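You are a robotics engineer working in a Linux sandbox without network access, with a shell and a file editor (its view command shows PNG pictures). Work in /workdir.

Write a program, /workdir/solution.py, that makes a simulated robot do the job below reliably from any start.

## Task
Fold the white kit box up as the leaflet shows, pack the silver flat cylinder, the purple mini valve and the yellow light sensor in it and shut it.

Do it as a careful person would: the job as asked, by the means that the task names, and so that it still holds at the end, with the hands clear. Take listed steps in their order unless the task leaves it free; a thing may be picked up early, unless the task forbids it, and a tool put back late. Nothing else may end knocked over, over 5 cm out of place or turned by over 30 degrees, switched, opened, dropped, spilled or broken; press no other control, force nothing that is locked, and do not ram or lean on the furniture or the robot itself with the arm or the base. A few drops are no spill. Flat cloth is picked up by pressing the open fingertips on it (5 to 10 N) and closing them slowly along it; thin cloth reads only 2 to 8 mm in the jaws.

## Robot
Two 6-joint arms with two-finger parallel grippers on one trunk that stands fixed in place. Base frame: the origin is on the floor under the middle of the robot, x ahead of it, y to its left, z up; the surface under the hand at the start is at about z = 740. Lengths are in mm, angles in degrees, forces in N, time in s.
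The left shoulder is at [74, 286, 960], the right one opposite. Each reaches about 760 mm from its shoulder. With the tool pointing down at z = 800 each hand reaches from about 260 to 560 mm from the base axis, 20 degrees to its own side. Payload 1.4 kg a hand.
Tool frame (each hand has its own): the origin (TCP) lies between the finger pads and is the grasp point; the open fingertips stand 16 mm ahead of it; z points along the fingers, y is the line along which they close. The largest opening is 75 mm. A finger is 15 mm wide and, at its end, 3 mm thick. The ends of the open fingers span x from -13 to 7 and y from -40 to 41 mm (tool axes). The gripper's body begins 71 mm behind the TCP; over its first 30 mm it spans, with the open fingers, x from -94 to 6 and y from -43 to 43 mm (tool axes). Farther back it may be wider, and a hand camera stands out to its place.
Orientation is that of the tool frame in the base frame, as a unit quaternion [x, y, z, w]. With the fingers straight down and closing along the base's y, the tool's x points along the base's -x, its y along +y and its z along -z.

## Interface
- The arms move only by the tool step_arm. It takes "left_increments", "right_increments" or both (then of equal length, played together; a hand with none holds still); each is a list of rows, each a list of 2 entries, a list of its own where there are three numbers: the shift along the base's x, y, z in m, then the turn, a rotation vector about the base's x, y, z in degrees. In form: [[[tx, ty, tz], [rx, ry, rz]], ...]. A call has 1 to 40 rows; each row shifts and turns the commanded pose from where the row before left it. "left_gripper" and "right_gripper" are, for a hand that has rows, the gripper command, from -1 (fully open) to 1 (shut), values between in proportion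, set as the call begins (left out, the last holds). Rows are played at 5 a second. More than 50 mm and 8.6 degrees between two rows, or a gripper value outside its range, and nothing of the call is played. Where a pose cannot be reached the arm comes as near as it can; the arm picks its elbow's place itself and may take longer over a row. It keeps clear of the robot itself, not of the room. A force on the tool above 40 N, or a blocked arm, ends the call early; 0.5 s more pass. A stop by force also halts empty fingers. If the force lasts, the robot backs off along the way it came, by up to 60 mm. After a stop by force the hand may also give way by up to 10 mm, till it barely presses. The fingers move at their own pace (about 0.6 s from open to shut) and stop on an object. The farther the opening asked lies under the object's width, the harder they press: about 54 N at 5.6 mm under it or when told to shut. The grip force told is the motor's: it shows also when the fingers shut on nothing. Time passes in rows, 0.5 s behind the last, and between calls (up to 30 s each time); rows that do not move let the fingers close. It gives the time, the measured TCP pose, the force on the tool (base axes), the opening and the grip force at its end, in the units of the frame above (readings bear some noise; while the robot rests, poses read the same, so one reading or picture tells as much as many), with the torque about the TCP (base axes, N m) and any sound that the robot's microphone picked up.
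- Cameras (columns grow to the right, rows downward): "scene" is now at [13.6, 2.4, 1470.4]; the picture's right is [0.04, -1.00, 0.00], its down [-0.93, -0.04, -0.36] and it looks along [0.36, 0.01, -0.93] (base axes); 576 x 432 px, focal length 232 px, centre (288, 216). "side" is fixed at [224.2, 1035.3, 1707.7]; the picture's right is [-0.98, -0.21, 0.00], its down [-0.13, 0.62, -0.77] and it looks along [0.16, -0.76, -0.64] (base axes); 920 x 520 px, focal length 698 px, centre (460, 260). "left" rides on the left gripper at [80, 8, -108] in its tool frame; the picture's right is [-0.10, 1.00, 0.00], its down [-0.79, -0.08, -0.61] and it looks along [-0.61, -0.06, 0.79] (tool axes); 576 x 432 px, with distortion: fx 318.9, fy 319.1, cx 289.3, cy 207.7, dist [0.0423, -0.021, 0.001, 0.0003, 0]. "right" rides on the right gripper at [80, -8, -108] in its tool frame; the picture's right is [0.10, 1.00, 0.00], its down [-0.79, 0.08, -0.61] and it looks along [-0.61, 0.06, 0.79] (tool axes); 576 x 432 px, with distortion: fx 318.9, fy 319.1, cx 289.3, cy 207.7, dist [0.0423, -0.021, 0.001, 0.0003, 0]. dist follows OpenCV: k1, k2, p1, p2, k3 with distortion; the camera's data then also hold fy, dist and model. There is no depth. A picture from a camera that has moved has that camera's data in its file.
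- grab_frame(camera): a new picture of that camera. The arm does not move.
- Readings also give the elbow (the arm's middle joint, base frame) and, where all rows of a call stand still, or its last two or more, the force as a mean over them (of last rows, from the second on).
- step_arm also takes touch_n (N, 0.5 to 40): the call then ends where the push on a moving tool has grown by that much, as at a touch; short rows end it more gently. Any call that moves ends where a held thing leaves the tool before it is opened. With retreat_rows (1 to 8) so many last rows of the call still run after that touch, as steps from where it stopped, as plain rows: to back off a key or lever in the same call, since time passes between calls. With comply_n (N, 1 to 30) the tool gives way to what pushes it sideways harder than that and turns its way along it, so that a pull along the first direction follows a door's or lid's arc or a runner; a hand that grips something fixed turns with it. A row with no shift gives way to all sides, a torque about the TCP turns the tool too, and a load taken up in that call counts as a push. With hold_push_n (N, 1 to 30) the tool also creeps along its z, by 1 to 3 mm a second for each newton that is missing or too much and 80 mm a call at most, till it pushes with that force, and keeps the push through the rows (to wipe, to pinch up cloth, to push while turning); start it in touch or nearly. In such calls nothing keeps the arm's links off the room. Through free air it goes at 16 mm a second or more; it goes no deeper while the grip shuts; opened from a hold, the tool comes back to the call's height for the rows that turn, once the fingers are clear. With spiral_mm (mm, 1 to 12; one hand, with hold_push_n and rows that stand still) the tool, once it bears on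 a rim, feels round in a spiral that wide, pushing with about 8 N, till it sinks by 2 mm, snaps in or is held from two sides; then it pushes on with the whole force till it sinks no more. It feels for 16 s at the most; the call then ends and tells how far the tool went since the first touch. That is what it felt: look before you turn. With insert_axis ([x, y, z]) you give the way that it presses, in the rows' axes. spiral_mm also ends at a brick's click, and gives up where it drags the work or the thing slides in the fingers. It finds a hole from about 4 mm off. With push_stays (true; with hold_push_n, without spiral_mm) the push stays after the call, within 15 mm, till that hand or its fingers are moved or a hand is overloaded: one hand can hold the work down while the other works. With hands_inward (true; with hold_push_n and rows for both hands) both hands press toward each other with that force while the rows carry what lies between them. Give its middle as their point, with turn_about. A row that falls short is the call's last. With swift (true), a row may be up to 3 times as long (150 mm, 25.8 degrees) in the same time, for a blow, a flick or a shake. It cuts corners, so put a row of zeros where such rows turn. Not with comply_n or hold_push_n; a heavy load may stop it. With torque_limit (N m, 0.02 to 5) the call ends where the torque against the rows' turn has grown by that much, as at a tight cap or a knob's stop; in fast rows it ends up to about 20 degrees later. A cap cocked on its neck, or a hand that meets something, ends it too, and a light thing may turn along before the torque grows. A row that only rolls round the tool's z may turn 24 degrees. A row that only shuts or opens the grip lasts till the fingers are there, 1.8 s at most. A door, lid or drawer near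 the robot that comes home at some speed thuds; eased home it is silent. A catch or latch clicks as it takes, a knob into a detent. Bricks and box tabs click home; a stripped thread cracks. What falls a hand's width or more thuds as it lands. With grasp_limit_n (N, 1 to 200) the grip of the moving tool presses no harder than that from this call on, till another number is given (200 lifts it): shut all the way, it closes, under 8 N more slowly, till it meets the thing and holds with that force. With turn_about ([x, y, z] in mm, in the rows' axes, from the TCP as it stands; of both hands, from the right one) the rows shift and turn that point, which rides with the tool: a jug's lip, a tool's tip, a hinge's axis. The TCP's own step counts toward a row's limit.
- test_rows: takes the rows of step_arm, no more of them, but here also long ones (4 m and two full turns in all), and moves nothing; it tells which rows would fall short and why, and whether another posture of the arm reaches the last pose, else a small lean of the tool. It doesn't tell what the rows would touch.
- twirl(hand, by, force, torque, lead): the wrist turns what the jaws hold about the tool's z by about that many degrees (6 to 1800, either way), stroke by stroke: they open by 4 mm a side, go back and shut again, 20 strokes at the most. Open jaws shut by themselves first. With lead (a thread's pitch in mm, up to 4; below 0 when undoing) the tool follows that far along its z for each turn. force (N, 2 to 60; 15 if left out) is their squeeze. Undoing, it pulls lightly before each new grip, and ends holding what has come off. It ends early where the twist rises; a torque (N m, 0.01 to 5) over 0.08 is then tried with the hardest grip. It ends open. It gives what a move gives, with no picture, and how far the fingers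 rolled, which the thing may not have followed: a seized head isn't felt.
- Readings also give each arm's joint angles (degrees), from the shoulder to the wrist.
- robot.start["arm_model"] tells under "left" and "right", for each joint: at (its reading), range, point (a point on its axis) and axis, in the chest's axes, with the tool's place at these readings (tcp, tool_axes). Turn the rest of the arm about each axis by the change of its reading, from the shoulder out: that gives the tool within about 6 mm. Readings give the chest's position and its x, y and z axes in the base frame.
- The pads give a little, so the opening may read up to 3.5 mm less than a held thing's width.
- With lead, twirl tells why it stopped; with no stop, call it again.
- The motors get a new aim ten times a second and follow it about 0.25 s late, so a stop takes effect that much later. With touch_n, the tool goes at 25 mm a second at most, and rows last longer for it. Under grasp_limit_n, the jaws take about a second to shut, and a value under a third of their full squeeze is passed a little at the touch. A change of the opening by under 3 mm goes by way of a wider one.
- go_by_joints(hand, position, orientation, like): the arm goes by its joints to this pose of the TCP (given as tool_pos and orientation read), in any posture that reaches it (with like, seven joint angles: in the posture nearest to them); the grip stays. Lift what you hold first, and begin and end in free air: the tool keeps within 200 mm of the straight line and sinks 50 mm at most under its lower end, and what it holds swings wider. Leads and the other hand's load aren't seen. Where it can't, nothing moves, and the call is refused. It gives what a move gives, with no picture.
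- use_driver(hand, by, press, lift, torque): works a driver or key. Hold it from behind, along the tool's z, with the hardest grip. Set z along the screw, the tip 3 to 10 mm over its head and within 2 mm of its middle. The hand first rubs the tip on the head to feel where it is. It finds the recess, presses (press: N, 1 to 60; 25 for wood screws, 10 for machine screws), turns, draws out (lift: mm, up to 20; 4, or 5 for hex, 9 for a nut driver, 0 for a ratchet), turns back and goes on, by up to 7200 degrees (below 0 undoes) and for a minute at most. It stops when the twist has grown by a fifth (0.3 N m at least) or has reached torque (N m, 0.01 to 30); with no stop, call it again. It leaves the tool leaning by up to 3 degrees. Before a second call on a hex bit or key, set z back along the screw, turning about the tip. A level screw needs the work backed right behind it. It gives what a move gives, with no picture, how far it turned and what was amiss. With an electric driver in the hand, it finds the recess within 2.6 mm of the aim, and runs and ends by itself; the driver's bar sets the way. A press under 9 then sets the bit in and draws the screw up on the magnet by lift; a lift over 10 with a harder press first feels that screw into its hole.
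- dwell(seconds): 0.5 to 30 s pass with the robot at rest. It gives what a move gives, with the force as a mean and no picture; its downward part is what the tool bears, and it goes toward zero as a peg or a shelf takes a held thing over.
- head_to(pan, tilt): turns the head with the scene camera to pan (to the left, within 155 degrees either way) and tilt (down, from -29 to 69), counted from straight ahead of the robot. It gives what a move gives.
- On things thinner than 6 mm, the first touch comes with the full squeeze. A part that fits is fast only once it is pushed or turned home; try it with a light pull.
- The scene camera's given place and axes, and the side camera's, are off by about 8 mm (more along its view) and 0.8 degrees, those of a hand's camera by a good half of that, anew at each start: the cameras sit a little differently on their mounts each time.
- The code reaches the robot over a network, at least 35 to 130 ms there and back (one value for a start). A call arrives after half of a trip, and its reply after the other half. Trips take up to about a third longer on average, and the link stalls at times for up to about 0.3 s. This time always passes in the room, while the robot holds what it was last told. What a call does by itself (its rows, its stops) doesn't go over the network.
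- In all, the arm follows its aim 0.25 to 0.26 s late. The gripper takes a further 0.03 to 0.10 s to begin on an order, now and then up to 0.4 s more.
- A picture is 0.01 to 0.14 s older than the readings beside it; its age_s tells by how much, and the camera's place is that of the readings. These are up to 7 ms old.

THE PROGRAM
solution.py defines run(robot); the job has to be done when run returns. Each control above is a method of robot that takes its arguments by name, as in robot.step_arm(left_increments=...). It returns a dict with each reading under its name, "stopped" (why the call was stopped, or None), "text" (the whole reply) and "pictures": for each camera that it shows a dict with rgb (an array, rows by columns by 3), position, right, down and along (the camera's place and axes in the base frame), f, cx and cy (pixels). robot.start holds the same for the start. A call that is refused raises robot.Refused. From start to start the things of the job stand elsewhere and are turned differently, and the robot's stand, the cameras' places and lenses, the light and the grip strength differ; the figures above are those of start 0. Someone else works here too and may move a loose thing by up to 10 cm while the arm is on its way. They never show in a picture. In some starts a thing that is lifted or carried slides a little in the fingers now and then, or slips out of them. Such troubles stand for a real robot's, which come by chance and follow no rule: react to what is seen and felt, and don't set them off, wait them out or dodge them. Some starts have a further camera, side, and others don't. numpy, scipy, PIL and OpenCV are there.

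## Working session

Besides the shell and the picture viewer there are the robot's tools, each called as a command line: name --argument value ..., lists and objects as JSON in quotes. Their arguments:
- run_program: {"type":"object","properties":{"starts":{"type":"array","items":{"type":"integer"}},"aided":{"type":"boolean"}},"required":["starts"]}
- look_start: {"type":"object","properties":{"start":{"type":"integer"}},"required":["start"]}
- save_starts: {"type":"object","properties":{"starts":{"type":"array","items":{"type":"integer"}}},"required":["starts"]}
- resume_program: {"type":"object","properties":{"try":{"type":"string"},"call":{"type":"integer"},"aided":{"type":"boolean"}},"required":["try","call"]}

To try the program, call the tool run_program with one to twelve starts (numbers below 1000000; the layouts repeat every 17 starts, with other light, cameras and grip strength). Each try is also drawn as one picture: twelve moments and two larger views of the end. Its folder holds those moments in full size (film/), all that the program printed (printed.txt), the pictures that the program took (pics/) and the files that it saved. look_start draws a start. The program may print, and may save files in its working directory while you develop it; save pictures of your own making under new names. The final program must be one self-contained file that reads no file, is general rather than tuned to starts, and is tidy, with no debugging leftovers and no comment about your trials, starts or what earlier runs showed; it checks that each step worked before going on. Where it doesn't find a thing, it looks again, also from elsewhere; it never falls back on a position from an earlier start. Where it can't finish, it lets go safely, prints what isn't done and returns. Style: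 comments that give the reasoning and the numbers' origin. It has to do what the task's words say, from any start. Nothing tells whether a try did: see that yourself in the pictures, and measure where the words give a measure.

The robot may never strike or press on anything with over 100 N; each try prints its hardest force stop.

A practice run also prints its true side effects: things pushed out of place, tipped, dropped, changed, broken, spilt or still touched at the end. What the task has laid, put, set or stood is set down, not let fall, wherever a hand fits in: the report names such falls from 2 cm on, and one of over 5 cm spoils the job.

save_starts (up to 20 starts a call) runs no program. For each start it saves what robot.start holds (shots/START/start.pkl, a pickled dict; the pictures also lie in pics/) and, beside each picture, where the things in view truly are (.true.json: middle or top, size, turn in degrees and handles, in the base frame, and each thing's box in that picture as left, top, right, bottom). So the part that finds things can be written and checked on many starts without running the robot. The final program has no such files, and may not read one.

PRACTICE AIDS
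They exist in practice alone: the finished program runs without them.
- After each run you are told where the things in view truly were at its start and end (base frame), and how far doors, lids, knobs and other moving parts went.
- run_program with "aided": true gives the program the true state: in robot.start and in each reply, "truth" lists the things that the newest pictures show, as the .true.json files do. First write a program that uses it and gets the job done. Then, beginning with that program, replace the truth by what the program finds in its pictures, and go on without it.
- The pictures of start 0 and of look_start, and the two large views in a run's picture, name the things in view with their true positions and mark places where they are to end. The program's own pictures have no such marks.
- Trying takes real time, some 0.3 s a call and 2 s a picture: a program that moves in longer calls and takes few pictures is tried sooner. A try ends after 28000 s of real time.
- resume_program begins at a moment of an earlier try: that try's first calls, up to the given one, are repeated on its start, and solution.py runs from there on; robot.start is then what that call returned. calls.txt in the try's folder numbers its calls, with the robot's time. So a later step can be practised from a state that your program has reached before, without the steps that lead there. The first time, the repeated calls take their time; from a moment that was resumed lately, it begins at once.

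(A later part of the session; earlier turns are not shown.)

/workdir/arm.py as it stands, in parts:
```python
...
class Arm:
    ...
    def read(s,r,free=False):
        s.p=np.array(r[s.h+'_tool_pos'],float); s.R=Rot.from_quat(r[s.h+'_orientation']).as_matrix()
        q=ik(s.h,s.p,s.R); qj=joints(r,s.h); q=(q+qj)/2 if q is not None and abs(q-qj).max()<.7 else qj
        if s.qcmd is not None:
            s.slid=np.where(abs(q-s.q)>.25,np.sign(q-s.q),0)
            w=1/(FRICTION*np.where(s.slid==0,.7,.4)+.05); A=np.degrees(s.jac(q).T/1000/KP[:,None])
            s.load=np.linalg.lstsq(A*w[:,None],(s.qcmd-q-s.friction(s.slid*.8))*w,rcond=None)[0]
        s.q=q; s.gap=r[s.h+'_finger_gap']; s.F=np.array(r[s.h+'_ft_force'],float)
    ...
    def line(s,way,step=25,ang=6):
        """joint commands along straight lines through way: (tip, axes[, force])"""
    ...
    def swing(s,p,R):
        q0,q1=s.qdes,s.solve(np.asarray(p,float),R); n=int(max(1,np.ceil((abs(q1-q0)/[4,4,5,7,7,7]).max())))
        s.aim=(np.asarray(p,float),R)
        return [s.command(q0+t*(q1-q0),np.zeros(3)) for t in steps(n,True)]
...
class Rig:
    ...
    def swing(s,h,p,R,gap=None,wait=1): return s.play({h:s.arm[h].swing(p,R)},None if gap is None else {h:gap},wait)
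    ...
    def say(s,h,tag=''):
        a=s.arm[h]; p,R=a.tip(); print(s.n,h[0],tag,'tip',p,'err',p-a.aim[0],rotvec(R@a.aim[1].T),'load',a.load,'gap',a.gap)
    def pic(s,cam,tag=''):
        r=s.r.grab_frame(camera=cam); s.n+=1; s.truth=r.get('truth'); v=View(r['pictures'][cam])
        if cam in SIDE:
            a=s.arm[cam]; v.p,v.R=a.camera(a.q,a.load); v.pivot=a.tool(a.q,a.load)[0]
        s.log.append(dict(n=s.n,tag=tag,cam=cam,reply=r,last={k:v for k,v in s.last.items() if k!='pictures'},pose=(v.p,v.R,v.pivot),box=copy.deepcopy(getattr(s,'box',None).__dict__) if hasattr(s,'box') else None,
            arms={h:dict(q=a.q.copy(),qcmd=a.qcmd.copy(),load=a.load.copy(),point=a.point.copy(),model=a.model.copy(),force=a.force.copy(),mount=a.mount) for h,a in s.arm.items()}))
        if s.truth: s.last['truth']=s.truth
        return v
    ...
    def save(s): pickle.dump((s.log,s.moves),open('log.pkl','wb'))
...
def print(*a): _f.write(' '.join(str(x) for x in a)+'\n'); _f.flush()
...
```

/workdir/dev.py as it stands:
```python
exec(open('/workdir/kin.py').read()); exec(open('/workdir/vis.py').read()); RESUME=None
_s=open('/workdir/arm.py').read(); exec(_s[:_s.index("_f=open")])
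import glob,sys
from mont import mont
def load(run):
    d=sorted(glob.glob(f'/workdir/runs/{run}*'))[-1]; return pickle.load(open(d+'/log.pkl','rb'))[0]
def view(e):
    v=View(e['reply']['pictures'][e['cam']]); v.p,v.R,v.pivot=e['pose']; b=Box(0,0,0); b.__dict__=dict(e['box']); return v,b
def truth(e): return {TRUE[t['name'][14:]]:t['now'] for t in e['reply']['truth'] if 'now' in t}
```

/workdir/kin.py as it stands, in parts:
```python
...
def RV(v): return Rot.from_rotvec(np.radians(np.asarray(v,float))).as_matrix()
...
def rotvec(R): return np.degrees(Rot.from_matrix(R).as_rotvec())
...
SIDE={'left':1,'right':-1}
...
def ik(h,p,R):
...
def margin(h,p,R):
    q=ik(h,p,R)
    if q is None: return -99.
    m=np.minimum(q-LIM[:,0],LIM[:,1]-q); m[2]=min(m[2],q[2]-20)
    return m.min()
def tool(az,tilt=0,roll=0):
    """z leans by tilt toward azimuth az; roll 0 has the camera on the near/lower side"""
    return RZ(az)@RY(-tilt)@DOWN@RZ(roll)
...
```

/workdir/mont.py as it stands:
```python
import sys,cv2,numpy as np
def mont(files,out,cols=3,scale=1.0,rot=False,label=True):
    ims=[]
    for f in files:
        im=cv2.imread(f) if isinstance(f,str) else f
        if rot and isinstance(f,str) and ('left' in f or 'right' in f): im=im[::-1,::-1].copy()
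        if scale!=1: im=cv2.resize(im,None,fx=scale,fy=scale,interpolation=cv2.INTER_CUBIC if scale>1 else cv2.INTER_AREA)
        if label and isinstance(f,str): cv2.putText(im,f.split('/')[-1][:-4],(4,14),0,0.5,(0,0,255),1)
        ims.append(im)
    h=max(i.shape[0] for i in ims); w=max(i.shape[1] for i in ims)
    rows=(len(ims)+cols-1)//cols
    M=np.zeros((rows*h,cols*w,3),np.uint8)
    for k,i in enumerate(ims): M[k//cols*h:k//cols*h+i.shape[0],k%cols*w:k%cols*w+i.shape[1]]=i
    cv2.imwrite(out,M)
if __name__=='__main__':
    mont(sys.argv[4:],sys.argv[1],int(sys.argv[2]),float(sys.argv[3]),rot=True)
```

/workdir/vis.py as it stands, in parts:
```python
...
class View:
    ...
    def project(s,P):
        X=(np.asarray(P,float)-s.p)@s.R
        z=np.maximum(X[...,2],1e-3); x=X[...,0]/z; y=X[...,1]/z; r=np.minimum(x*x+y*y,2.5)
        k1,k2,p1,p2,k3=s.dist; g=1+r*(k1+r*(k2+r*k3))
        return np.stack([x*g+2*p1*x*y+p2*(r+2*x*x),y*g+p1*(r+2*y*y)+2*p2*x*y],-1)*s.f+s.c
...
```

run_program --starts '[9]' --aided true

```text
start 9: the program ran to its end; ended at 337 s after 792 calls; force stops 0; side effects: none; picture: runs/031_start9/film.png
truly, at the start (base frame, mm): white kit box middle [349.0, -75.0, 741.0], turned 2.0 degrees; silver flat cylinder middle [301.0, 320.0, 749.0], turned -109.0 degrees; white kit box inside top [349.0, -74.0, 743.0], turned 2.0 degrees; purple mini valve middle [376.0, -560.0, 749.0], turned -61.0 degrees; yellow light sensor middle [538.0, -286.0, 749.0], turned 55.0 degrees; white kit box inner wall middle [354.0, -235.0, 741.0], turned to 0.0 degrees (shut 90.0, open 0.0); white kit box left back ear middle [230.0, 26.0, 741.0], turned to 0.0 degrees (shut 90.0, open 0.0); white kit box wall top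 middle [353.0, -209.0, 741.0], turned to -0.0 degrees (shut 90.0, open 0.0); white kit box front wall middle [352.0, -181.0, 741.0], turned to -0.0 degrees (shut 90.0, open 0.0); white kit box back wall middle [346.0, 30.0, 741.0], turned to -0.0 degrees (shut 90.0, open 0.0); white kit box left lid wing middle [237.0, 131.0, 741.0], turned to 0.0 degrees (shut 90.0, open 0.0); white kit box left side middle [233.0, -79.0, 741.0], turned to 0.0 degrees (shut 90.0, open 0.0); white kit box left front ear middle [237.0, -186.0, 741.0], turned to -0.0 degrees (shut 90.0, open 0.0); white kit box lid middle [343.0, 131.0, 741.0], turned to 0.0 degrees (shut 90.0, open 0.0); white kit box right front ear middle [468.0, -179.0, 741.0], turned to -0.0 degrees (shut 90.0, open 0.0); white kit box right back ear middle [461.0, 33.0, 741.0], turned to 0.0 degrees (shut 90.0, open 0.0)
truly, at the end (base frame, mm): white kit box middle [349.0, -75.0, 741.0], turned 2.0 degrees; silver flat cylinder middle [301.0, 320.0, 749.0], turned -109.0 degrees; white kit box inside top [349.0, -74.0, 743.0], turned 2.0 degrees; purple mini valve middle [376.0, -560.0, 749.0], turned -61.0 degrees; yellow light sensor middle [538.0, -286.0, 749.0], turned 55.0 degrees; white kit box right side middle [465.0, -72.0, 741.0], turned to 0.0 degrees (shut 90.0, open 0.0); white kit box right back ear middle [461.0, 33.0, 741.0], turned to 0.0 degrees (shut 90.0, open 0.0); white kit box back wall middle [346.0, 30.0, 741.0], turned to -0.0 degrees (shut 90.0, open 0.0); white kit box lid flap middle [340.0, 227.0, 741.0], turned to 0.0 degrees (shut 90.0, open 0.0); white kit box right front ear middle [468.0, -179.0, 741.0], turned to -0.0 degrees (shut 90.0, open 0.0); white kit box front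 wall middle [352.0, -181.0, 741.0], turned to -0.0 degrees (shut 90.0, open 0.0); white kit box wall top middle [353.0, -209.0, 741.0], turned to -0.0 degrees (shut 90.0, open 0.0); white kit box right lid wing middle [448.0, 137.0, 741.0], turned to 0.0 degrees (shut 90.0, open 0.0); white kit box lid middle [343.0, 131.0, 741.0], turned to 0.0 degrees (shut 90.0, open 0.0); white kit box left side middle [233.0, -79.0, 741.0], turned to 0.0 degrees (shut 90.0, open 0.0); white kit box left back ear middle [230.0, 26.0, 741.0], turned to 0.0 degrees (shut 90.0, open 0.0)
truly, parts that move: white kit box inner wall turns from 90 (shut) to 0 (open) degrees: 0 at the start, 0 to 0 on the way, 0 at the end; white kit box left back ear turns from 90 (shut) to 0 (open) degrees: 0 at the start, 0 to 0 on the way, 0 at the end; white kit box wall top turns from 90 (shut) to 0 (open) degrees: -0 at the start, -0 to -0 on the way, -0 at the end; white kit box front wall turns from 90 (shut) to 0 (open) degrees: -0 at the start, -0 to -0 on the way, -0 at the end; white kit box back wall turns from 90 (shut) to 0 (open) degrees: -0 at the start, -0 to -0 on the way, -0 at the end; white kit box left lid wing turns from 90 (shut) to 0 (open) degrees: 0 at the start, 0 to 0 on the way, 0 at the end; white kit box left side turns from 90 (shut) to 0 (open) degrees: 0 at the start, 0 to 0 on the way, 0 at the end; white kit box left front ear turns from 90 (shut) to 0 (open) degrees: -0 at the start, -0 to -0 on the way, -0 at the end
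```

```bash
cd /workdir && ./lg | cut -c1-500 | head -40
```

```text
right hand would fall short: row 1 (row 1: the arm would meet the other arm; short by 70.0 mm and 22.0 degrees; no clear posture reaches the last pose from here; it does with the tool turned by [8, -12, -4] degrees about the base axes)
right hand would fall short: row 1 (row 1: the arm would meet the other arm; short by 54.0 mm and 9.0 degrees; no clear posture reaches the last pose from here; it does with the tool turned by [13, 6, 4] degrees about the base axes)
right hand would fall short: row 1 (row 1: the arm would meet the other arm; short by 110.0 mm and 14.0 degrees; no clear posture reaches the last pose from here)
every row is in reach
right hand would fall short: row 1 (row 1: the arm would meet the other arm; short by 64.0 mm and 9.0 degrees; no clear posture reaches the last pose from here; it does with the tool turned by [12, 8, 4] degrees about the base axes)
right hand would fall short: row 1 (row 1: the arm would meet the other arm; short by 91.0 mm and 18.0 degrees; no clear posture reaches the last pose from here; it does with the tool turned by [8, -28, -5] degrees about the base axes)
```

```bash
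cd /workdir
python3 - <<'P'
import pickle,re,collections
D=pickle.load(open('runs/031_start9/meet.pkl','rb'))
print(len(D),collections.Counter(re.sub(r'[\d.\-]+','#',d[-1].split(';')[0]) for d in D))
P
```

```text
720 Counter({'every row is in reach': 334, 'left hand would fall short: row # (row #: the arm would meet the other arm': 202, 'right hand would fall short: row # (row #: the arm would meet the other arm': 164, "left hand would fall short: row # (row #: the arm would meet the robot's body": 12, "right hand would fall short: row # (row #: the arm would meet the robot's body": 8})
```

```bash
cd /workdir && cat > meetfit.py <<'P'
exec(open('kin.py').read())
import re
from scipy.optimize import least_squares
D=pickle.load(open('runs/031_start9/meet.pkl','rb'))
def links(h,q):
    s=SIDE[h]; R=np.eye(3); p=np.array([60.,300*s,960]); F=[]
    for a,ang,off in (([0,0,-s],q[0],[20,0,0]),([0,1,0],q[1],[0,0,264]),([0,1,0],q[2]-90,[245,0,60]),([0,1,0],q[3],[74,0,0]),([0,0,s],q[4]-90,[0,0,0]),([-s,0,0],q[5],[166.3,0,-44])):
        R=R@RV(np.array(a)*ang); F.append((p,R)); p=p+R@off
    return F
S=[];ratio=[]
for h,(p0,R0),qc,(p1,R1),qo,qoc,t in D:
    o='left' if h=='right' else 'right'; rv=rotvec(R1@R0.T); L=np.linalg.norm(p1-p0)
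    pose=lambda t:ik(h,p0+t*(p1-p0),RV(t*rv)@R0)
    m=re.search(r'short by ([\d.]+) mm and ([\d.]+)',t)
    if 'other arm' in t.split(';')[0]:
        f=1-float(m[1])/L; g=1-float(m[2])/np.linalg.norm(rv); ratio.append((f,g,float(m[1]),float(m[2])))
        if abs(f-g)<.04 and pose(f) is not None: S.append((h,pose(f),o,qo,0))
        S.append((h,pose(1),o,qo,-1)) if float(m[1])<40 else None
    elif 'in reach' in t: S.append((h,pose(1),o,qo,1))
r=np.array(ratio); np.set_printoptions(precision=2); print(r[:25]); print(np.percentile(abs(r[:,0]-r[:,1]),[25,50,75,90])); print(len(S),sum(s[4]==0 for s in S))
pickle.dump(S,open('v/meetS.pkl','wb'))
P
python3 meetfit.py
```

```text
[[  0.83   0.82  70.    22.  ]
 [  0.86   0.85  54.     9.  ]
 [  0.74   0.73 110.    14.  ]
 [  0.85   0.85  64.     9.  ]
 [  0.75   0.74  91.    18.  ]
 [  0.86   0.86  58.     8.  ]
 [  0.79   0.8   90.     8.  ]
 [  0.81   0.81  78.     9.  ]
 [  0.8    0.81  76.     4.  ]
 [  0.85   0.85  62.     8.  ]
 [  0.88   0.86  45.     3.  ]
 [  0.92   0.93  27.     4.  ]
 [  0.85   0.84  52.     3.  ]
 [  0.98   1.     8.     0.  ]
 [  0.86   0.86  60.     9.  ]
 [  0.86   0.85  54.     7.  ]
 [  0.78   0.82  75.     3.  ]
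 [  0.89   0.89  38.     6.  ]
 [  0.76   0.77  94.     8.  ]
 [  0.99   0.98   4.     1.  ]
 [  0.83   0.84  64.    11.  ]
 [  0.9    0.89  36.     8.  ]
 [  0.84   0.82  54.     6.  ]
 [  0.84   0.84  62.     8.  ]
 [  0.8    0.8   75.    10.  ]]
[0.   0.01 0.01 0.02]
777 353
```

```bash
cd /workdir && cat > meet.py <<'P'
def links(h,q):
    s=SIDE[h]; R=np.eye(3); p=np.array([60.,300*s,960]); F=[]
    for a,ang,off in (([0,0,-s],q[0],[20,0,0]),([0,1,0],q[1],[0,0,264]),([0,1,0],q[2]-90,[245,0,60]),([0,1,0],q[3],[74,0,0]),([0,0,s],q[4]-90,[0,0,0]),([-s,0,0],q[5],[166.3,0,-44])):
        R=R@RV(np.array(a)*ang); F.append(np.c_[R,p]); p=p+R@off
    return np.array(F)
LINK=np.array([1,2,2,3,3,4,5,5,5,5]); CAPN='upper elbow fore wrist housing roll body camera finger+ finger-'.split()
CAP0=np.array([[0,0,0,0,0,264,50],[0,0,0,40,0,60,50],[40,0,60,245,0,60,40],[0,0,0,74,0,40,40],[74,0,0,74,0,70,45],[0,0,0,60,0,0,40],[80,0,-30,80,0,30,50],[70,0,-40,58,0,-124,30],[95,30,0,175,36,-42,20],[95,-30,0,175,-36,-42,20]],float)
def segdist(a,b,c,d):
    u,v,w=b-a,d-c,a-c; dot=lambda x,y:(x*y).sum(-1)
    A,B,C,D,E=dot(u,u)+1e-9,dot(u,v),dot(v,v)+1e-9,dot(u,w),dot(v,w)
    s=np.clip((B*E-C*D)/(A*C-B*B+1e-9),0,1); t=np.clip((B*s+E)/C,0,1); s=np.clip((B*t-D)/A,0,1)
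    return np.linalg.norm(w+s[...,None]*u-t[...,None]*v,axis=-1)
def gaps(Fl,Fr,C):
    def ends(F,s):
        F=F[...,LINK,:,:]; M=np.array([1,s,1])
        return [np.einsum('...kij,kj->...ki',F[...,:3],C[:,i:i+3]*M)+F[...,3] for i in(0,3)]
    a,b=ends(Fl,1); c,d=ends(Fr,-1)
    return segdist(a[...,:,None,:],b[...,:,None,:],c[...,None,:,:],d[...,None,:,:])-C[:,6][:,None]-C[:,6][None]
P
cat > meetfit2.py <<'P'
exec(open('kin.py').read()); exec(open('meet.py').read())
from scipy.optimize import least_squares
S=[s for s in pickle.load(open('v/meetS.pkl','rb')) if s[1] is not None]
Fl=np.array([links('left',s[1] if s[0]=='left' else s[3]) for s in S]); Fr=np.array([links('right',s[1] if s[0]=='right' else s[3]) for s in S]); k=np.array([s[4] for s in S])
def res(x):
    g=gaps(Fl,Fr,x.reshape(-1,7)).min((1,2)); return np.where(k==0,g,np.where(k>0,np.minimum(g,0),np.maximum(g,0)))
f=lambda x:np.r_[res(x)/3,(x-CAP0.ravel())/20]
r=least_squares(f,CAP0.ravel(),loss='soft_l1',max_nfev=60); C=r.x.reshape(-1,7)
e=res(r.x); print(np.percentile(e[k==0],[1,5,25,50,75,95,99]),e[k>0].min(),e[k<0].max())
for n,c in zip(CAPN,C): print(n,np.round(c))
G=gaps(Fl,Fr,C)[k==0]; import collections
print(collections.Counter(tuple(sorted(CAPN[i] for i in np.unravel_index(g.argmin(),g.shape))) for g in G).most_common(12))
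np.save('v/caps.npy',C)
g=gaps(links('left',[62.4,37.4,87.9,40.7,81.9,-29.5]),links('right',[24,53.7,74.2,45.8,72.1,-66.8]),C); print(g.min(),[CAPN[i] for i in np.unravel_index(g.argmin(),g.shape)])
P
time python3 meetfit2.py
```

```text
[-8.5 -6.7 -2.2  0.   2.1  8.2 13.8] -6.172823825449274 7.784776067682921
upper [  0.  -0.  -0.  -0.  -0. 264.  50.]
elbow [-0. -1. -0. 44. -6. 59. 59.]
fore [ 40.  -2.  61. 244.   8.  62.  38.]
wrist [-22. -35. -24.  82.  -9.  81.  19.]
housing [ 55.  -4. -16.  52.  -5.  72.  28.]
roll [  7. -26. -23.  80. -55.  39.   1.]
body [ 80.  -4. -30.  79. -11.  40.   3.]
camera [  43.   -3.  -39.   34.   -1. -144.    3.]
finger+ [ 78.  15.  32. 202.  50. -30.   2.]
finger- [ 67. -50.   6. 214.  -7. -17.   3.]
[(('housing', 'wrist'), 112), (('wrist', 'wrist'), 94), (('roll', 'wrist'), 50), (('finger+', 'finger-'), 19), (('finger-', 'finger-'), 15), (('finger-', 'roll'), 11), (('finger+', 'roll'), 8), (('roll', 'roll'), 8), (('camera', 'wrist'), 7), (('body', 'finger-'), 6), (('camera', 'roll'), 4), (('body', 'roll'), 4)]
5.579936008227904 ['housing', 'elbow']
real	0m58.512s
user	0m50.051s
sys	0m13.269s
```

```bash
cd /workdir && python3 - <<'P'
s=open('meet.py').read()
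s=s.replace("M=np.array([1,s,1])","M=np.array([1,1,1])")
import re
s=re.sub(r"CAP0=.*","CAP0=np.array([[0,0,0,0,0,264,45],[0,0,0,40,0,60,50],[40,0,60,245,0,60,35],[0,0,0,74,0,0,30],[74,0,0,74,0,60,32],[0,0,0,60,0,0,30],[80,-20,0,80,20,0,35],[70,0,-40,58,0,-124,15],[95,30,0,175,36,-42,8],[95,-30,0,175,-36,-42,8]],float)",s)
open('meet.py','w').write(s)
s=open('meetfit2.py').read().replace("(x-CAP0.ravel())/20","(x-CAP0.ravel())/np.tile([20,10,20,20,10,20,6],10)").replace("max_nfev=60","max_nfev=40")
open('meetfit2.py','w').write(s)
P
time python3 meetfit2.py
```

```text
[-9.4 -6.  -2.2  0.   2.5  8.2 19.5] -7.881150791585952 4.769802108146635
upper [  0.   0.   0.   0.   0. 264.  45.]
elbow [-1.  2. -2. 40. -0. 60. 51.]
fore [ 45.  11. 106. 246.   0.  70.  48.]
wrist [ 3. -8. -5. 40.  1. 15. 37.]
housing [47.  1. 72. 80.  0. 76. 29.]
roll [15.  8. -5. 24. -8. 12. 22.]
body [ 66. -19.  52.  58.  46. -14.   4.]
camera [  43.   -1.  -39.   33.    1. -143.    3.]
finger+ [ 95.  53.  57. 167.  41. -56.   2.]
finger- [ 71. -52.  29. 203. -19. -43.   2.]
[(('housing', 'housing'), 111), (('housing', 'wrist'), 44), (('fore', 'housing'), 37), (('body', 'housing'), 25), (('finger+', 'finger-'), 24), (('housing', 'roll'), 21), (('body', 'finger+'), 18), (('body', 'finger-'), 12), (('finger+', 'roll'), 10), (('camera', 'housing'), 9), (('finger-', 'finger-'), 8), (('finger+', 'housing'), 7)]
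12.430602801194908 ['housing', 'elbow']
real	0m38.957s
user	0m32.890s
sys	0m9.710s
```

```bash
cd /workdir && cat > e.py <<'E'
def main(b):
    L,A=b.arm['left'],b.arm['right']
    b.swing('left',[330,70,900],tool(-90,75),gap=75)
    for R,g in ((tool(0,0),75),(tool(0,0),0),(tool(90,0),75),(tool(90,0),30),(tool(-60,0),75)):
        b.swing('right',[350,-60,850],R,gap=g,wait=4); b.pic('left'); b.say('right')
E
./mk 026 calib; python3 - <<'P'
exec(open('kin.py').read()); exec(open('meet.py').read()); C=np.load('v/caps.npy')
for R in (tool(0,0),tool(90,0),tool(-60,0)):
  for pl,Rl in (([330,70,900],tool(-90,75)),([350,40,900],tool(-90,55)),([350,30,900],tool(-90,45))):
    pl=np.array(pl)-Rl@[0,0,16]; p=np.array([350,-60,850])-R@[0,0,16]
    print(margin('left',pl,Rl),margin('right',p,R),gaps(links('left',ik('left',pl,Rl)),links('right',ik('right',p,R)),C).min(),pl+Rl@[80,8,-108],Rl@[-.61,-.06,.79]*100)
P
```

```text
18.139315685672187 28.201060909940324 75.94506342319107 [338.  210.5 854.8] [ -6.  -92.1  38.5]
40.12018971547978 28.201060909940324 43.17438431404665 [358.  187.5 905.6] [ -6.  -99.7   4.7]
50.55561580457921 28.201060909940324 32.209910979674 [358.  174.2 931.1] [ -6.  -99.  -12.7]
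18.139315685672187 28.91408686182315 33.41330199610321 [338.  210.5 854.8] [ -6.  -92.1  38.5]
40.12018971547978 28.91408686182315 -14.285349224452627 [358.  187.5 905.6] [ -6.  -99.7   4.7]
50.55561580457921 28.91408686182315 -15.837383856863468 [358.  174.2 931.1] [ -6.  -99.  -12.7]
18.139315685672187 25.09313526463191 86.22779057015077 [338.  210.5 854.8] [ -6.  -92.1  38.5]
40.12018971547978 25.09313526463191 41.114133748824294 [358.  187.5 905.6] [ -6.  -99.7   4.7]
50.55561580457921 25.09313526463191 16.226813341798408 [358.  174.2 931.1] [ -6.  -99.  -12.7]CHECKPOINT calib 35
runs/026_start9
```

```bash
cd /workdir && cat > e.py <<'E'
def main(b):
    L,A=b.arm['left'],b.arm['right']
    b.swing('left',[350,60,900],tool(-90,58),gap=75)
    for y,R,g in ((-45,tool(0,0),75),(-45,tool(0,0),0),(-105,tool(90,0),75),(-105,tool(90,0),0),(-45,tool(-60,0),75)):
        b.swing('right',[370,y,835],R,gap=g,wait=4); b.pic('left'); b.say('right')
E
./mk 026 calib
```

```text
CHECKPOINT calib 35
runs/026_start9
```

resume_program --try "026_start9" --call 35 --aided true

```text
start 9: the program ran to its end; ended at 122 s after 11 calls; force stops 0; side effects: none; picture: runs/032_start9/film.png
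truly, at the start (base frame, mm): white kit box middle [349.0, -75.0, 741.0], turned 2.0 degrees; silver flat cylinder middle [301.0, 320.0, 749.0], turned -109.0 degrees; white kit box inside top [349.0, -74.0, 743.0], turned 2.0 degrees; purple mini valve middle [376.0, -560.0, 749.0], turned -61.0 degrees; yellow light sensor middle [538.0, -286.0, 749.0], turned 55.0 degrees; white kit box inner wall middle [354.0, -235.0, 741.0], turned to 0.0 degrees (shut 90.0, open 0.0); white kit box left back ear middle [230.0, 26.0, 741.0], turned to 0.0 degrees (shut 90.0, open 0.0); white kit box wall top middle [353.0, -209.0, 741.0], turned to -0.0 degrees (shut 90.0, open 0.0); white kit box front wall middle [352.0, -181.0, 741.0], turned to -0.0 degrees (shut 90.0, open 0.0); white kit box back wall middle [346.0, 30.0, 741.0], turned to -0.0 degrees (shut 90.0, open 0.0); white kit box left lid wing middle [237.0, 131.0, 741.0], turned to 0.0 degrees (shut 90.0, open 0.0); white kit box left side middle [233.0, -79.0, 741.0], turned to 0.0 degrees (shut 90.0, open 0.0); white kit box left front ear middle [237.0, -186.0, 741.0], turned to -0.0 degrees (shut 90.0, open 0.0); white kit box lid middle [343.0, 131.0, 741.0], turned to 0.0 degrees (shut 90.0, open 0.0); white kit box right front ear middle [468.0, -179.0, 741.0], turned to -0.0 degrees (shut 90.0, open 0.0); white kit box right back ear middle [461.0, 33.0, 741.0], turned to 0.0 degrees (shut 90.0, open 0.0)
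truly, at the end (base frame, mm): white kit box middle [349.0, -75.0, 741.0], turned 2.0 degrees; silver flat cylinder middle [301.0, 320.0, 749.0], turned -109.0 degrees; white kit box inside top [349.0, -74.0, 743.0], turned 2.0 degrees; purple mini valve middle [376.0, -560.0, 749.0], turned -61.0 degrees; yellow light sensor middle [538.0, -286.0, 749.0], turned 55.0 degrees; white kit box back wall middle [346.0, 30.0, 741.0], turned to -0.0 degrees (shut 90.0, open 0.0); white kit box right side middle [465.0, -72.0, 741.0], turned to 0.0 degrees (shut 90.0, open 0.0); white kit box right back ear middle [461.0, 33.0, 741.0], turned to 0.0 degrees (shut 90.0, open 0.0); white kit box lid middle [343.0, 131.0, 741.0], turned to 0.0 degrees (shut 90.0, open 0.0); white kit box front wall middle [352.0, -181.0, 741.0], turned to -0.0 degrees (shut 90.0, open 0.0); white kit box left side middle [233.0, -79.0, 741.0], turned to 0.0 degrees (shut 90.0, open 0.0); white kit box left back ear middle [230.0, 26.0, 741.0], turned to 0.0 degrees (shut 90.0, open 0.0); white kit box right lid wing middle [448.0, 137.0, 741.0], turned to 0.0 degrees (shut 90.0, open 0.0); white kit box wall top middle [353.0, -209.0, 741.0], turned to -0.0 degrees (shut 90.0, open 0.0); white kit box right front ear middle [468.0, -179.0, 741.0], turned to -0.0 degrees (shut 90.0, open 0.0); white kit box left lid wing middle [237.0, 131.0, 741.0], turned to 0.0 degrees (shut 90.0, open 0.0)
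truly, parts that move: white kit box inner wall turns from 90 (shut) to 0 (open) degrees: 0 at the start, 0 to 0 on the way, 0 at the end; white kit box left back ear turns from 90 (shut) to 0 (open) degrees: 0 at the start, 0 to 0 on the way, 0 at the end; white kit box wall top turns from 90 (shut) to 0 (open) degrees: -0 at the start, -0 to -0 on the way, -0 at the end; white kit box front wall turns from 90 (shut) to 0 (open) degrees: -0 at the start, -0 to -0 on the way, -0 at the end; white kit box back wall turns from 90 (shut) to 0 (open) degrees: -0 at the start, -0 to -0 on the way, -0 at the end; white kit box left lid wing turns from 90 (shut) to 0 (open) degrees: 0 at the start, 0 to 0 on the way, 0 at the end; white kit box left side turns from 90 (shut) to 0 (open) degrees: 0 at the start, 0 to 0 on the way, 0 at the end; white kit box left front ear turns from 90 (shut) to 0 (open) degrees: -0 at the start, -0 to -0 on the way, -0 at the end
```

```bash
cd /workdir && ./lg; cat > t.py <<'P'
from dev import *
L=load('032'); ims=[]
for e in L:
    if e['cam']!='left': continue
    v,_=view(e); a=e['arms']['right']; A=Arm.__new__(Arm); A.h='right'; A.point=a['point']; A.base=np.array([60,-300,960.]); A.model=a['model']
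    p,R=A.tool(a['q']); g=e['last']['right_finger_gap']; d=(v.p-p)@R
    k=4; zz,aa=np.meshgrid(np.arange(-130,30,1/k),np.arange(-110,60,1/k),indexing='ij')
    if abs(d[1])>abs(d[0]): X=np.stack([aa,0*aa+np.sign(d[1])*g/2,zz],-1)
    else: X=np.stack([0*aa,aa+25,zz],-1)
    x=v.project(p+X@R.T).astype(np.float32); im=cv2.remap(v.rgb[...,::-1].copy(),x[...,0],x[...,1],cv2.INTER_CUBIC)
    im=(255*(im/255.)**.55).astype(np.uint8)
    for z in range(-120,30,20): cv2.line(im,(0,(z+130)*k),(20,(z+130)*k),(0,0,255)); cv2.putText(im,str(z),(22,(z+130)*k+4),0,.45,(0,0,255))
    for u in range(-100,60,20):
        cv2.putText(im,str(u if abs(d[1])>abs(d[0]) else u+25),((u+110)*k-10,630),0,.45,(0,0,255))
        for z in range(-120,30,20): cv2.circle(im,((u+110)*k,(z+130)*k),1,(0,0,255),-1)
    ims.append(im); print(d)
mont([ims[i] for i in (0,1,2)],'v/a.png',3)
P
python3 t.py
```

```text
38 r tip [369.8 -43.7 833.5] err [-0.2 1.3 -1.5] [0.1 0.2 0. ] load [0.1 0. -0.2] gap 75.0
40 r tip [372.3 -43.2 833.7] err [2.3 1.8 -1.3] [0.2 -0. -0.2] load [-0.5 0.5 -2.9] gap 0.0
42 r tip [369.8 -105.9 833.3] err [-0.2 -0.9 -1.7] [0.1 0.1 -0.1] load [-0.3 0.3 1.3] gap 74.5
44 r tip [369.7 -106.3 833.2] err [-0.3 -1.3 -1.8] [0.1 0.1 0. ] load [-0.1 0.7 2.1] gap 0.0
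46 r tip [368.9 -45.4 834.6] err [-1.1 -0.4 -0.4] [-0. 0.5 0.1] load [0.1 0.2 -0.4] gap 74.5

[ 18.9 246.4 -45.1]
[ 20.8 244.6 -44.5]
[-307.6   18.6  -44.5]
[-307.7   18.   -43.7]
[223.2 107.6 -43.3]
```

View /workdir/v/a.png

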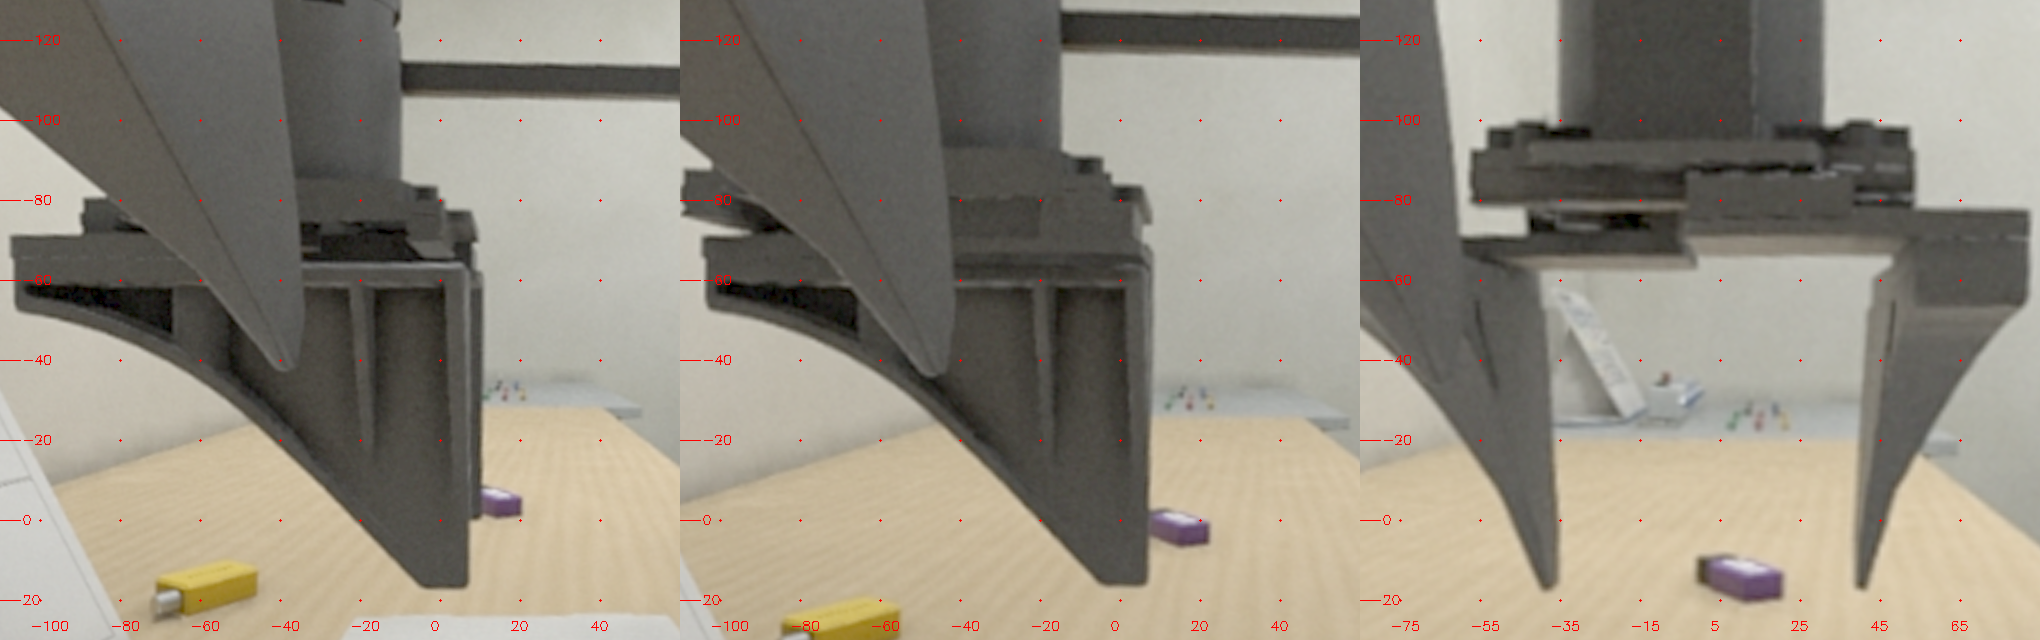

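```bash
cd /workdir
python3 - <<'P'
import json,glob,numpy as np
for s in range(17):
    T={}
    for f in glob.glob(f'shots/{s}/pics/*.true.json')+glob.glob(f'shots/{s}/*.true.json'):
        d=json.load(open(f)); d=d['things'] if isinstance(d,dict) and 'things' in d else d
        for t in d: T[t['name']]=t
    o=lambda n:(lambda t:'%4d %4d %4d'%(*t.get('centre',t.get('middle'))[:2],t.get('yaw',0)) if t else '      -       ')(T.get(n))
    print('%2d'%s,'| box',o('white kit box'),'| leaf',o('box leaflet'),'| cyl',o('silver flat cylinder'),'| valve',o('purple mini valve'),'| sens',o('yellow light sensor'),'side' if glob.glob(f'shots/{s}/**/*side.png',recursive=True) else '')
    if s==9: print(T.get('box leaflet'),T.get('yellow light sensor'),T.get('silver flat cylinder'),T.get('purple mini valve'),T.get('white kit box inside'))
P
ls shots/9 shots/9/pics
```

```text
 0 | box  336 -121   -1 | leaf       -        | cyl  525  406   67 | valve  571 -339  -53 | sens  548 -484  134 side
 1 | box  361 -165   17 | leaf       -        | cyl  340  213 -105 | valve  221 -440  -33 | sens  432 -480    3 side
 2 | box  390  -73  -13 | leaf       -        | cyl  456  459 -155 | valve  542 -310  167 | sens  410 -438 -159 side
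 3 | box  457   -3  -20 | leaf       -        | cyl  665  311  170 | valve  536 -342 -178 | sens  480 -275  -21 side
 4 | box  324  -35 -157 | leaf       -        | cyl  293  281  -16 | valve  448 -438  -86 | sens  474 -546  -90 side
 5 | box  493 -190  -17 | leaf       -        | cyl  338  274  -35 | valve  569 -447  -62 | sens  373 -406 -100 side
 6 | box  300  -13  -24 | leaf       -        | cyl  227  378 -116 | valve  503 -236 -118 | sens  327 -366   58 side
 7 | box  324  -52   33 | leaf       -        | cyl  463  328  -22 | valve  412 -339   96 | sens  331 -421  110 side
 8 | box  514   21   19 | leaf       -        | cyl  426  498  175 | valve  614 -292    3 | sens  417 -302   24 side
 9 | box  349  -75    2 | leaf       -        | cyl  301  320 -109 | valve  376 -560  -61 | sens  538 -286   55 side
None {'name': 'yellow light sensor', 'centre': [538.0, -286.0, 749.0], 'size': [63.0, 32.0, 18.0], 'yaw': 55.0, 'tilt': 0, 'foot_top_z': [740.0, 758.0], 'box': [70, 237, 121, 269]} {'name': 'silver flat cylinder', 'centre': [301.0, 320.0, 749.0], 'size': [68.0, 36.0, 19.0], 'yaw': -109.0, 'tilt': 0, 'foot_top_z': [740.0, 759.0]} {'name': 'purple mini valve', 'centre': [376.0, -560.0, 749.0], 'size': [72.0, 28.0, 18.0], 'yaw': -61.0, 'tilt': 0, 'foot_top_z': [740.0, 758.0]} {'name': 'white kit box inside', 'top': [349.0, -74.0, 743.0], 'size': [156.0, 126.0], 'yaw': 2.0}
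10 | box  361  -88   20 | leaf       -        | cyl  465  328  -55 | valve  432 -361  -96 | sens  320 -408   22 side
11 | box  479  -99 -136 | leaf       -        | cyl  380  427  -16 | valve  409 -312 -151 | sens  374 -413  142 side
12 | box  368  -83   25 | leaf       -        | cyl  475  228  171 | valve  423 -385   94 | sens  324 -333   62 side
13 | box  363 -124  -13 | leaf       -        | cyl  399  359   74 | valve  303 -345  -53 | sens  538 -354  138 side
14 | box  322   -9 -138 | leaf       -        | cyl  317  239  -30 | valve  470 -418 -152 | sens  377 -485  -18 side
15 | box  437  -46 -165 | leaf       -        | cyl  268  185  145 | valve  398 -374  160 | sens  263 -436 -113 side
16 | box  479 -164    7 | leaf       -        | cyl  405  323  -18 | valve  364 -378  179 | sens  327 -501  -94 side
shots/9:
pics
start.pkl

shots/9/pics:
000_left.json
000_left.png
000_left.true.json
000_right.json
000_right.png
000_right.true.json
000_scene.json
000_scene.png
000_scene.true.json
000_side.json
000_side.png
000_side.true.json
```

```bash
cd /workdir && cat > t.py <<'P'
from dev import *
ims=[]
for s in range(17):
    st=pickle.load(open(f'shots/{s}/start.pkl','rb')); v=View(st['pictures']['side']); k=.3
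    X,Y=np.meshgrid(np.arange(850,50,-1/k),np.arange(650,-650,-1/k),indexing='ij')
    x=v.project(np.stack([X,Y,0*X+740],-1)).astype(np.float32); im=cv2.remap(v.rgb[...,::-1].copy(),x[...,0],x[...,1],cv2.INTER_LINEAR)
    for a in (200,300,400,500,600,700):
        for y in range(-600,601,100): cv2.circle(im,(int((650-y)*k),int((850-a)*k)),1,(0,0,255) if a!=500 else (255,0,0),-1)
    cv2.putText(im,str(s),(4,16),0,.6,(0,0,255),2); ims.append(im)
mont(ims,'v/a.png',5)
P
python3 t.py
```

```text
(no output)
```

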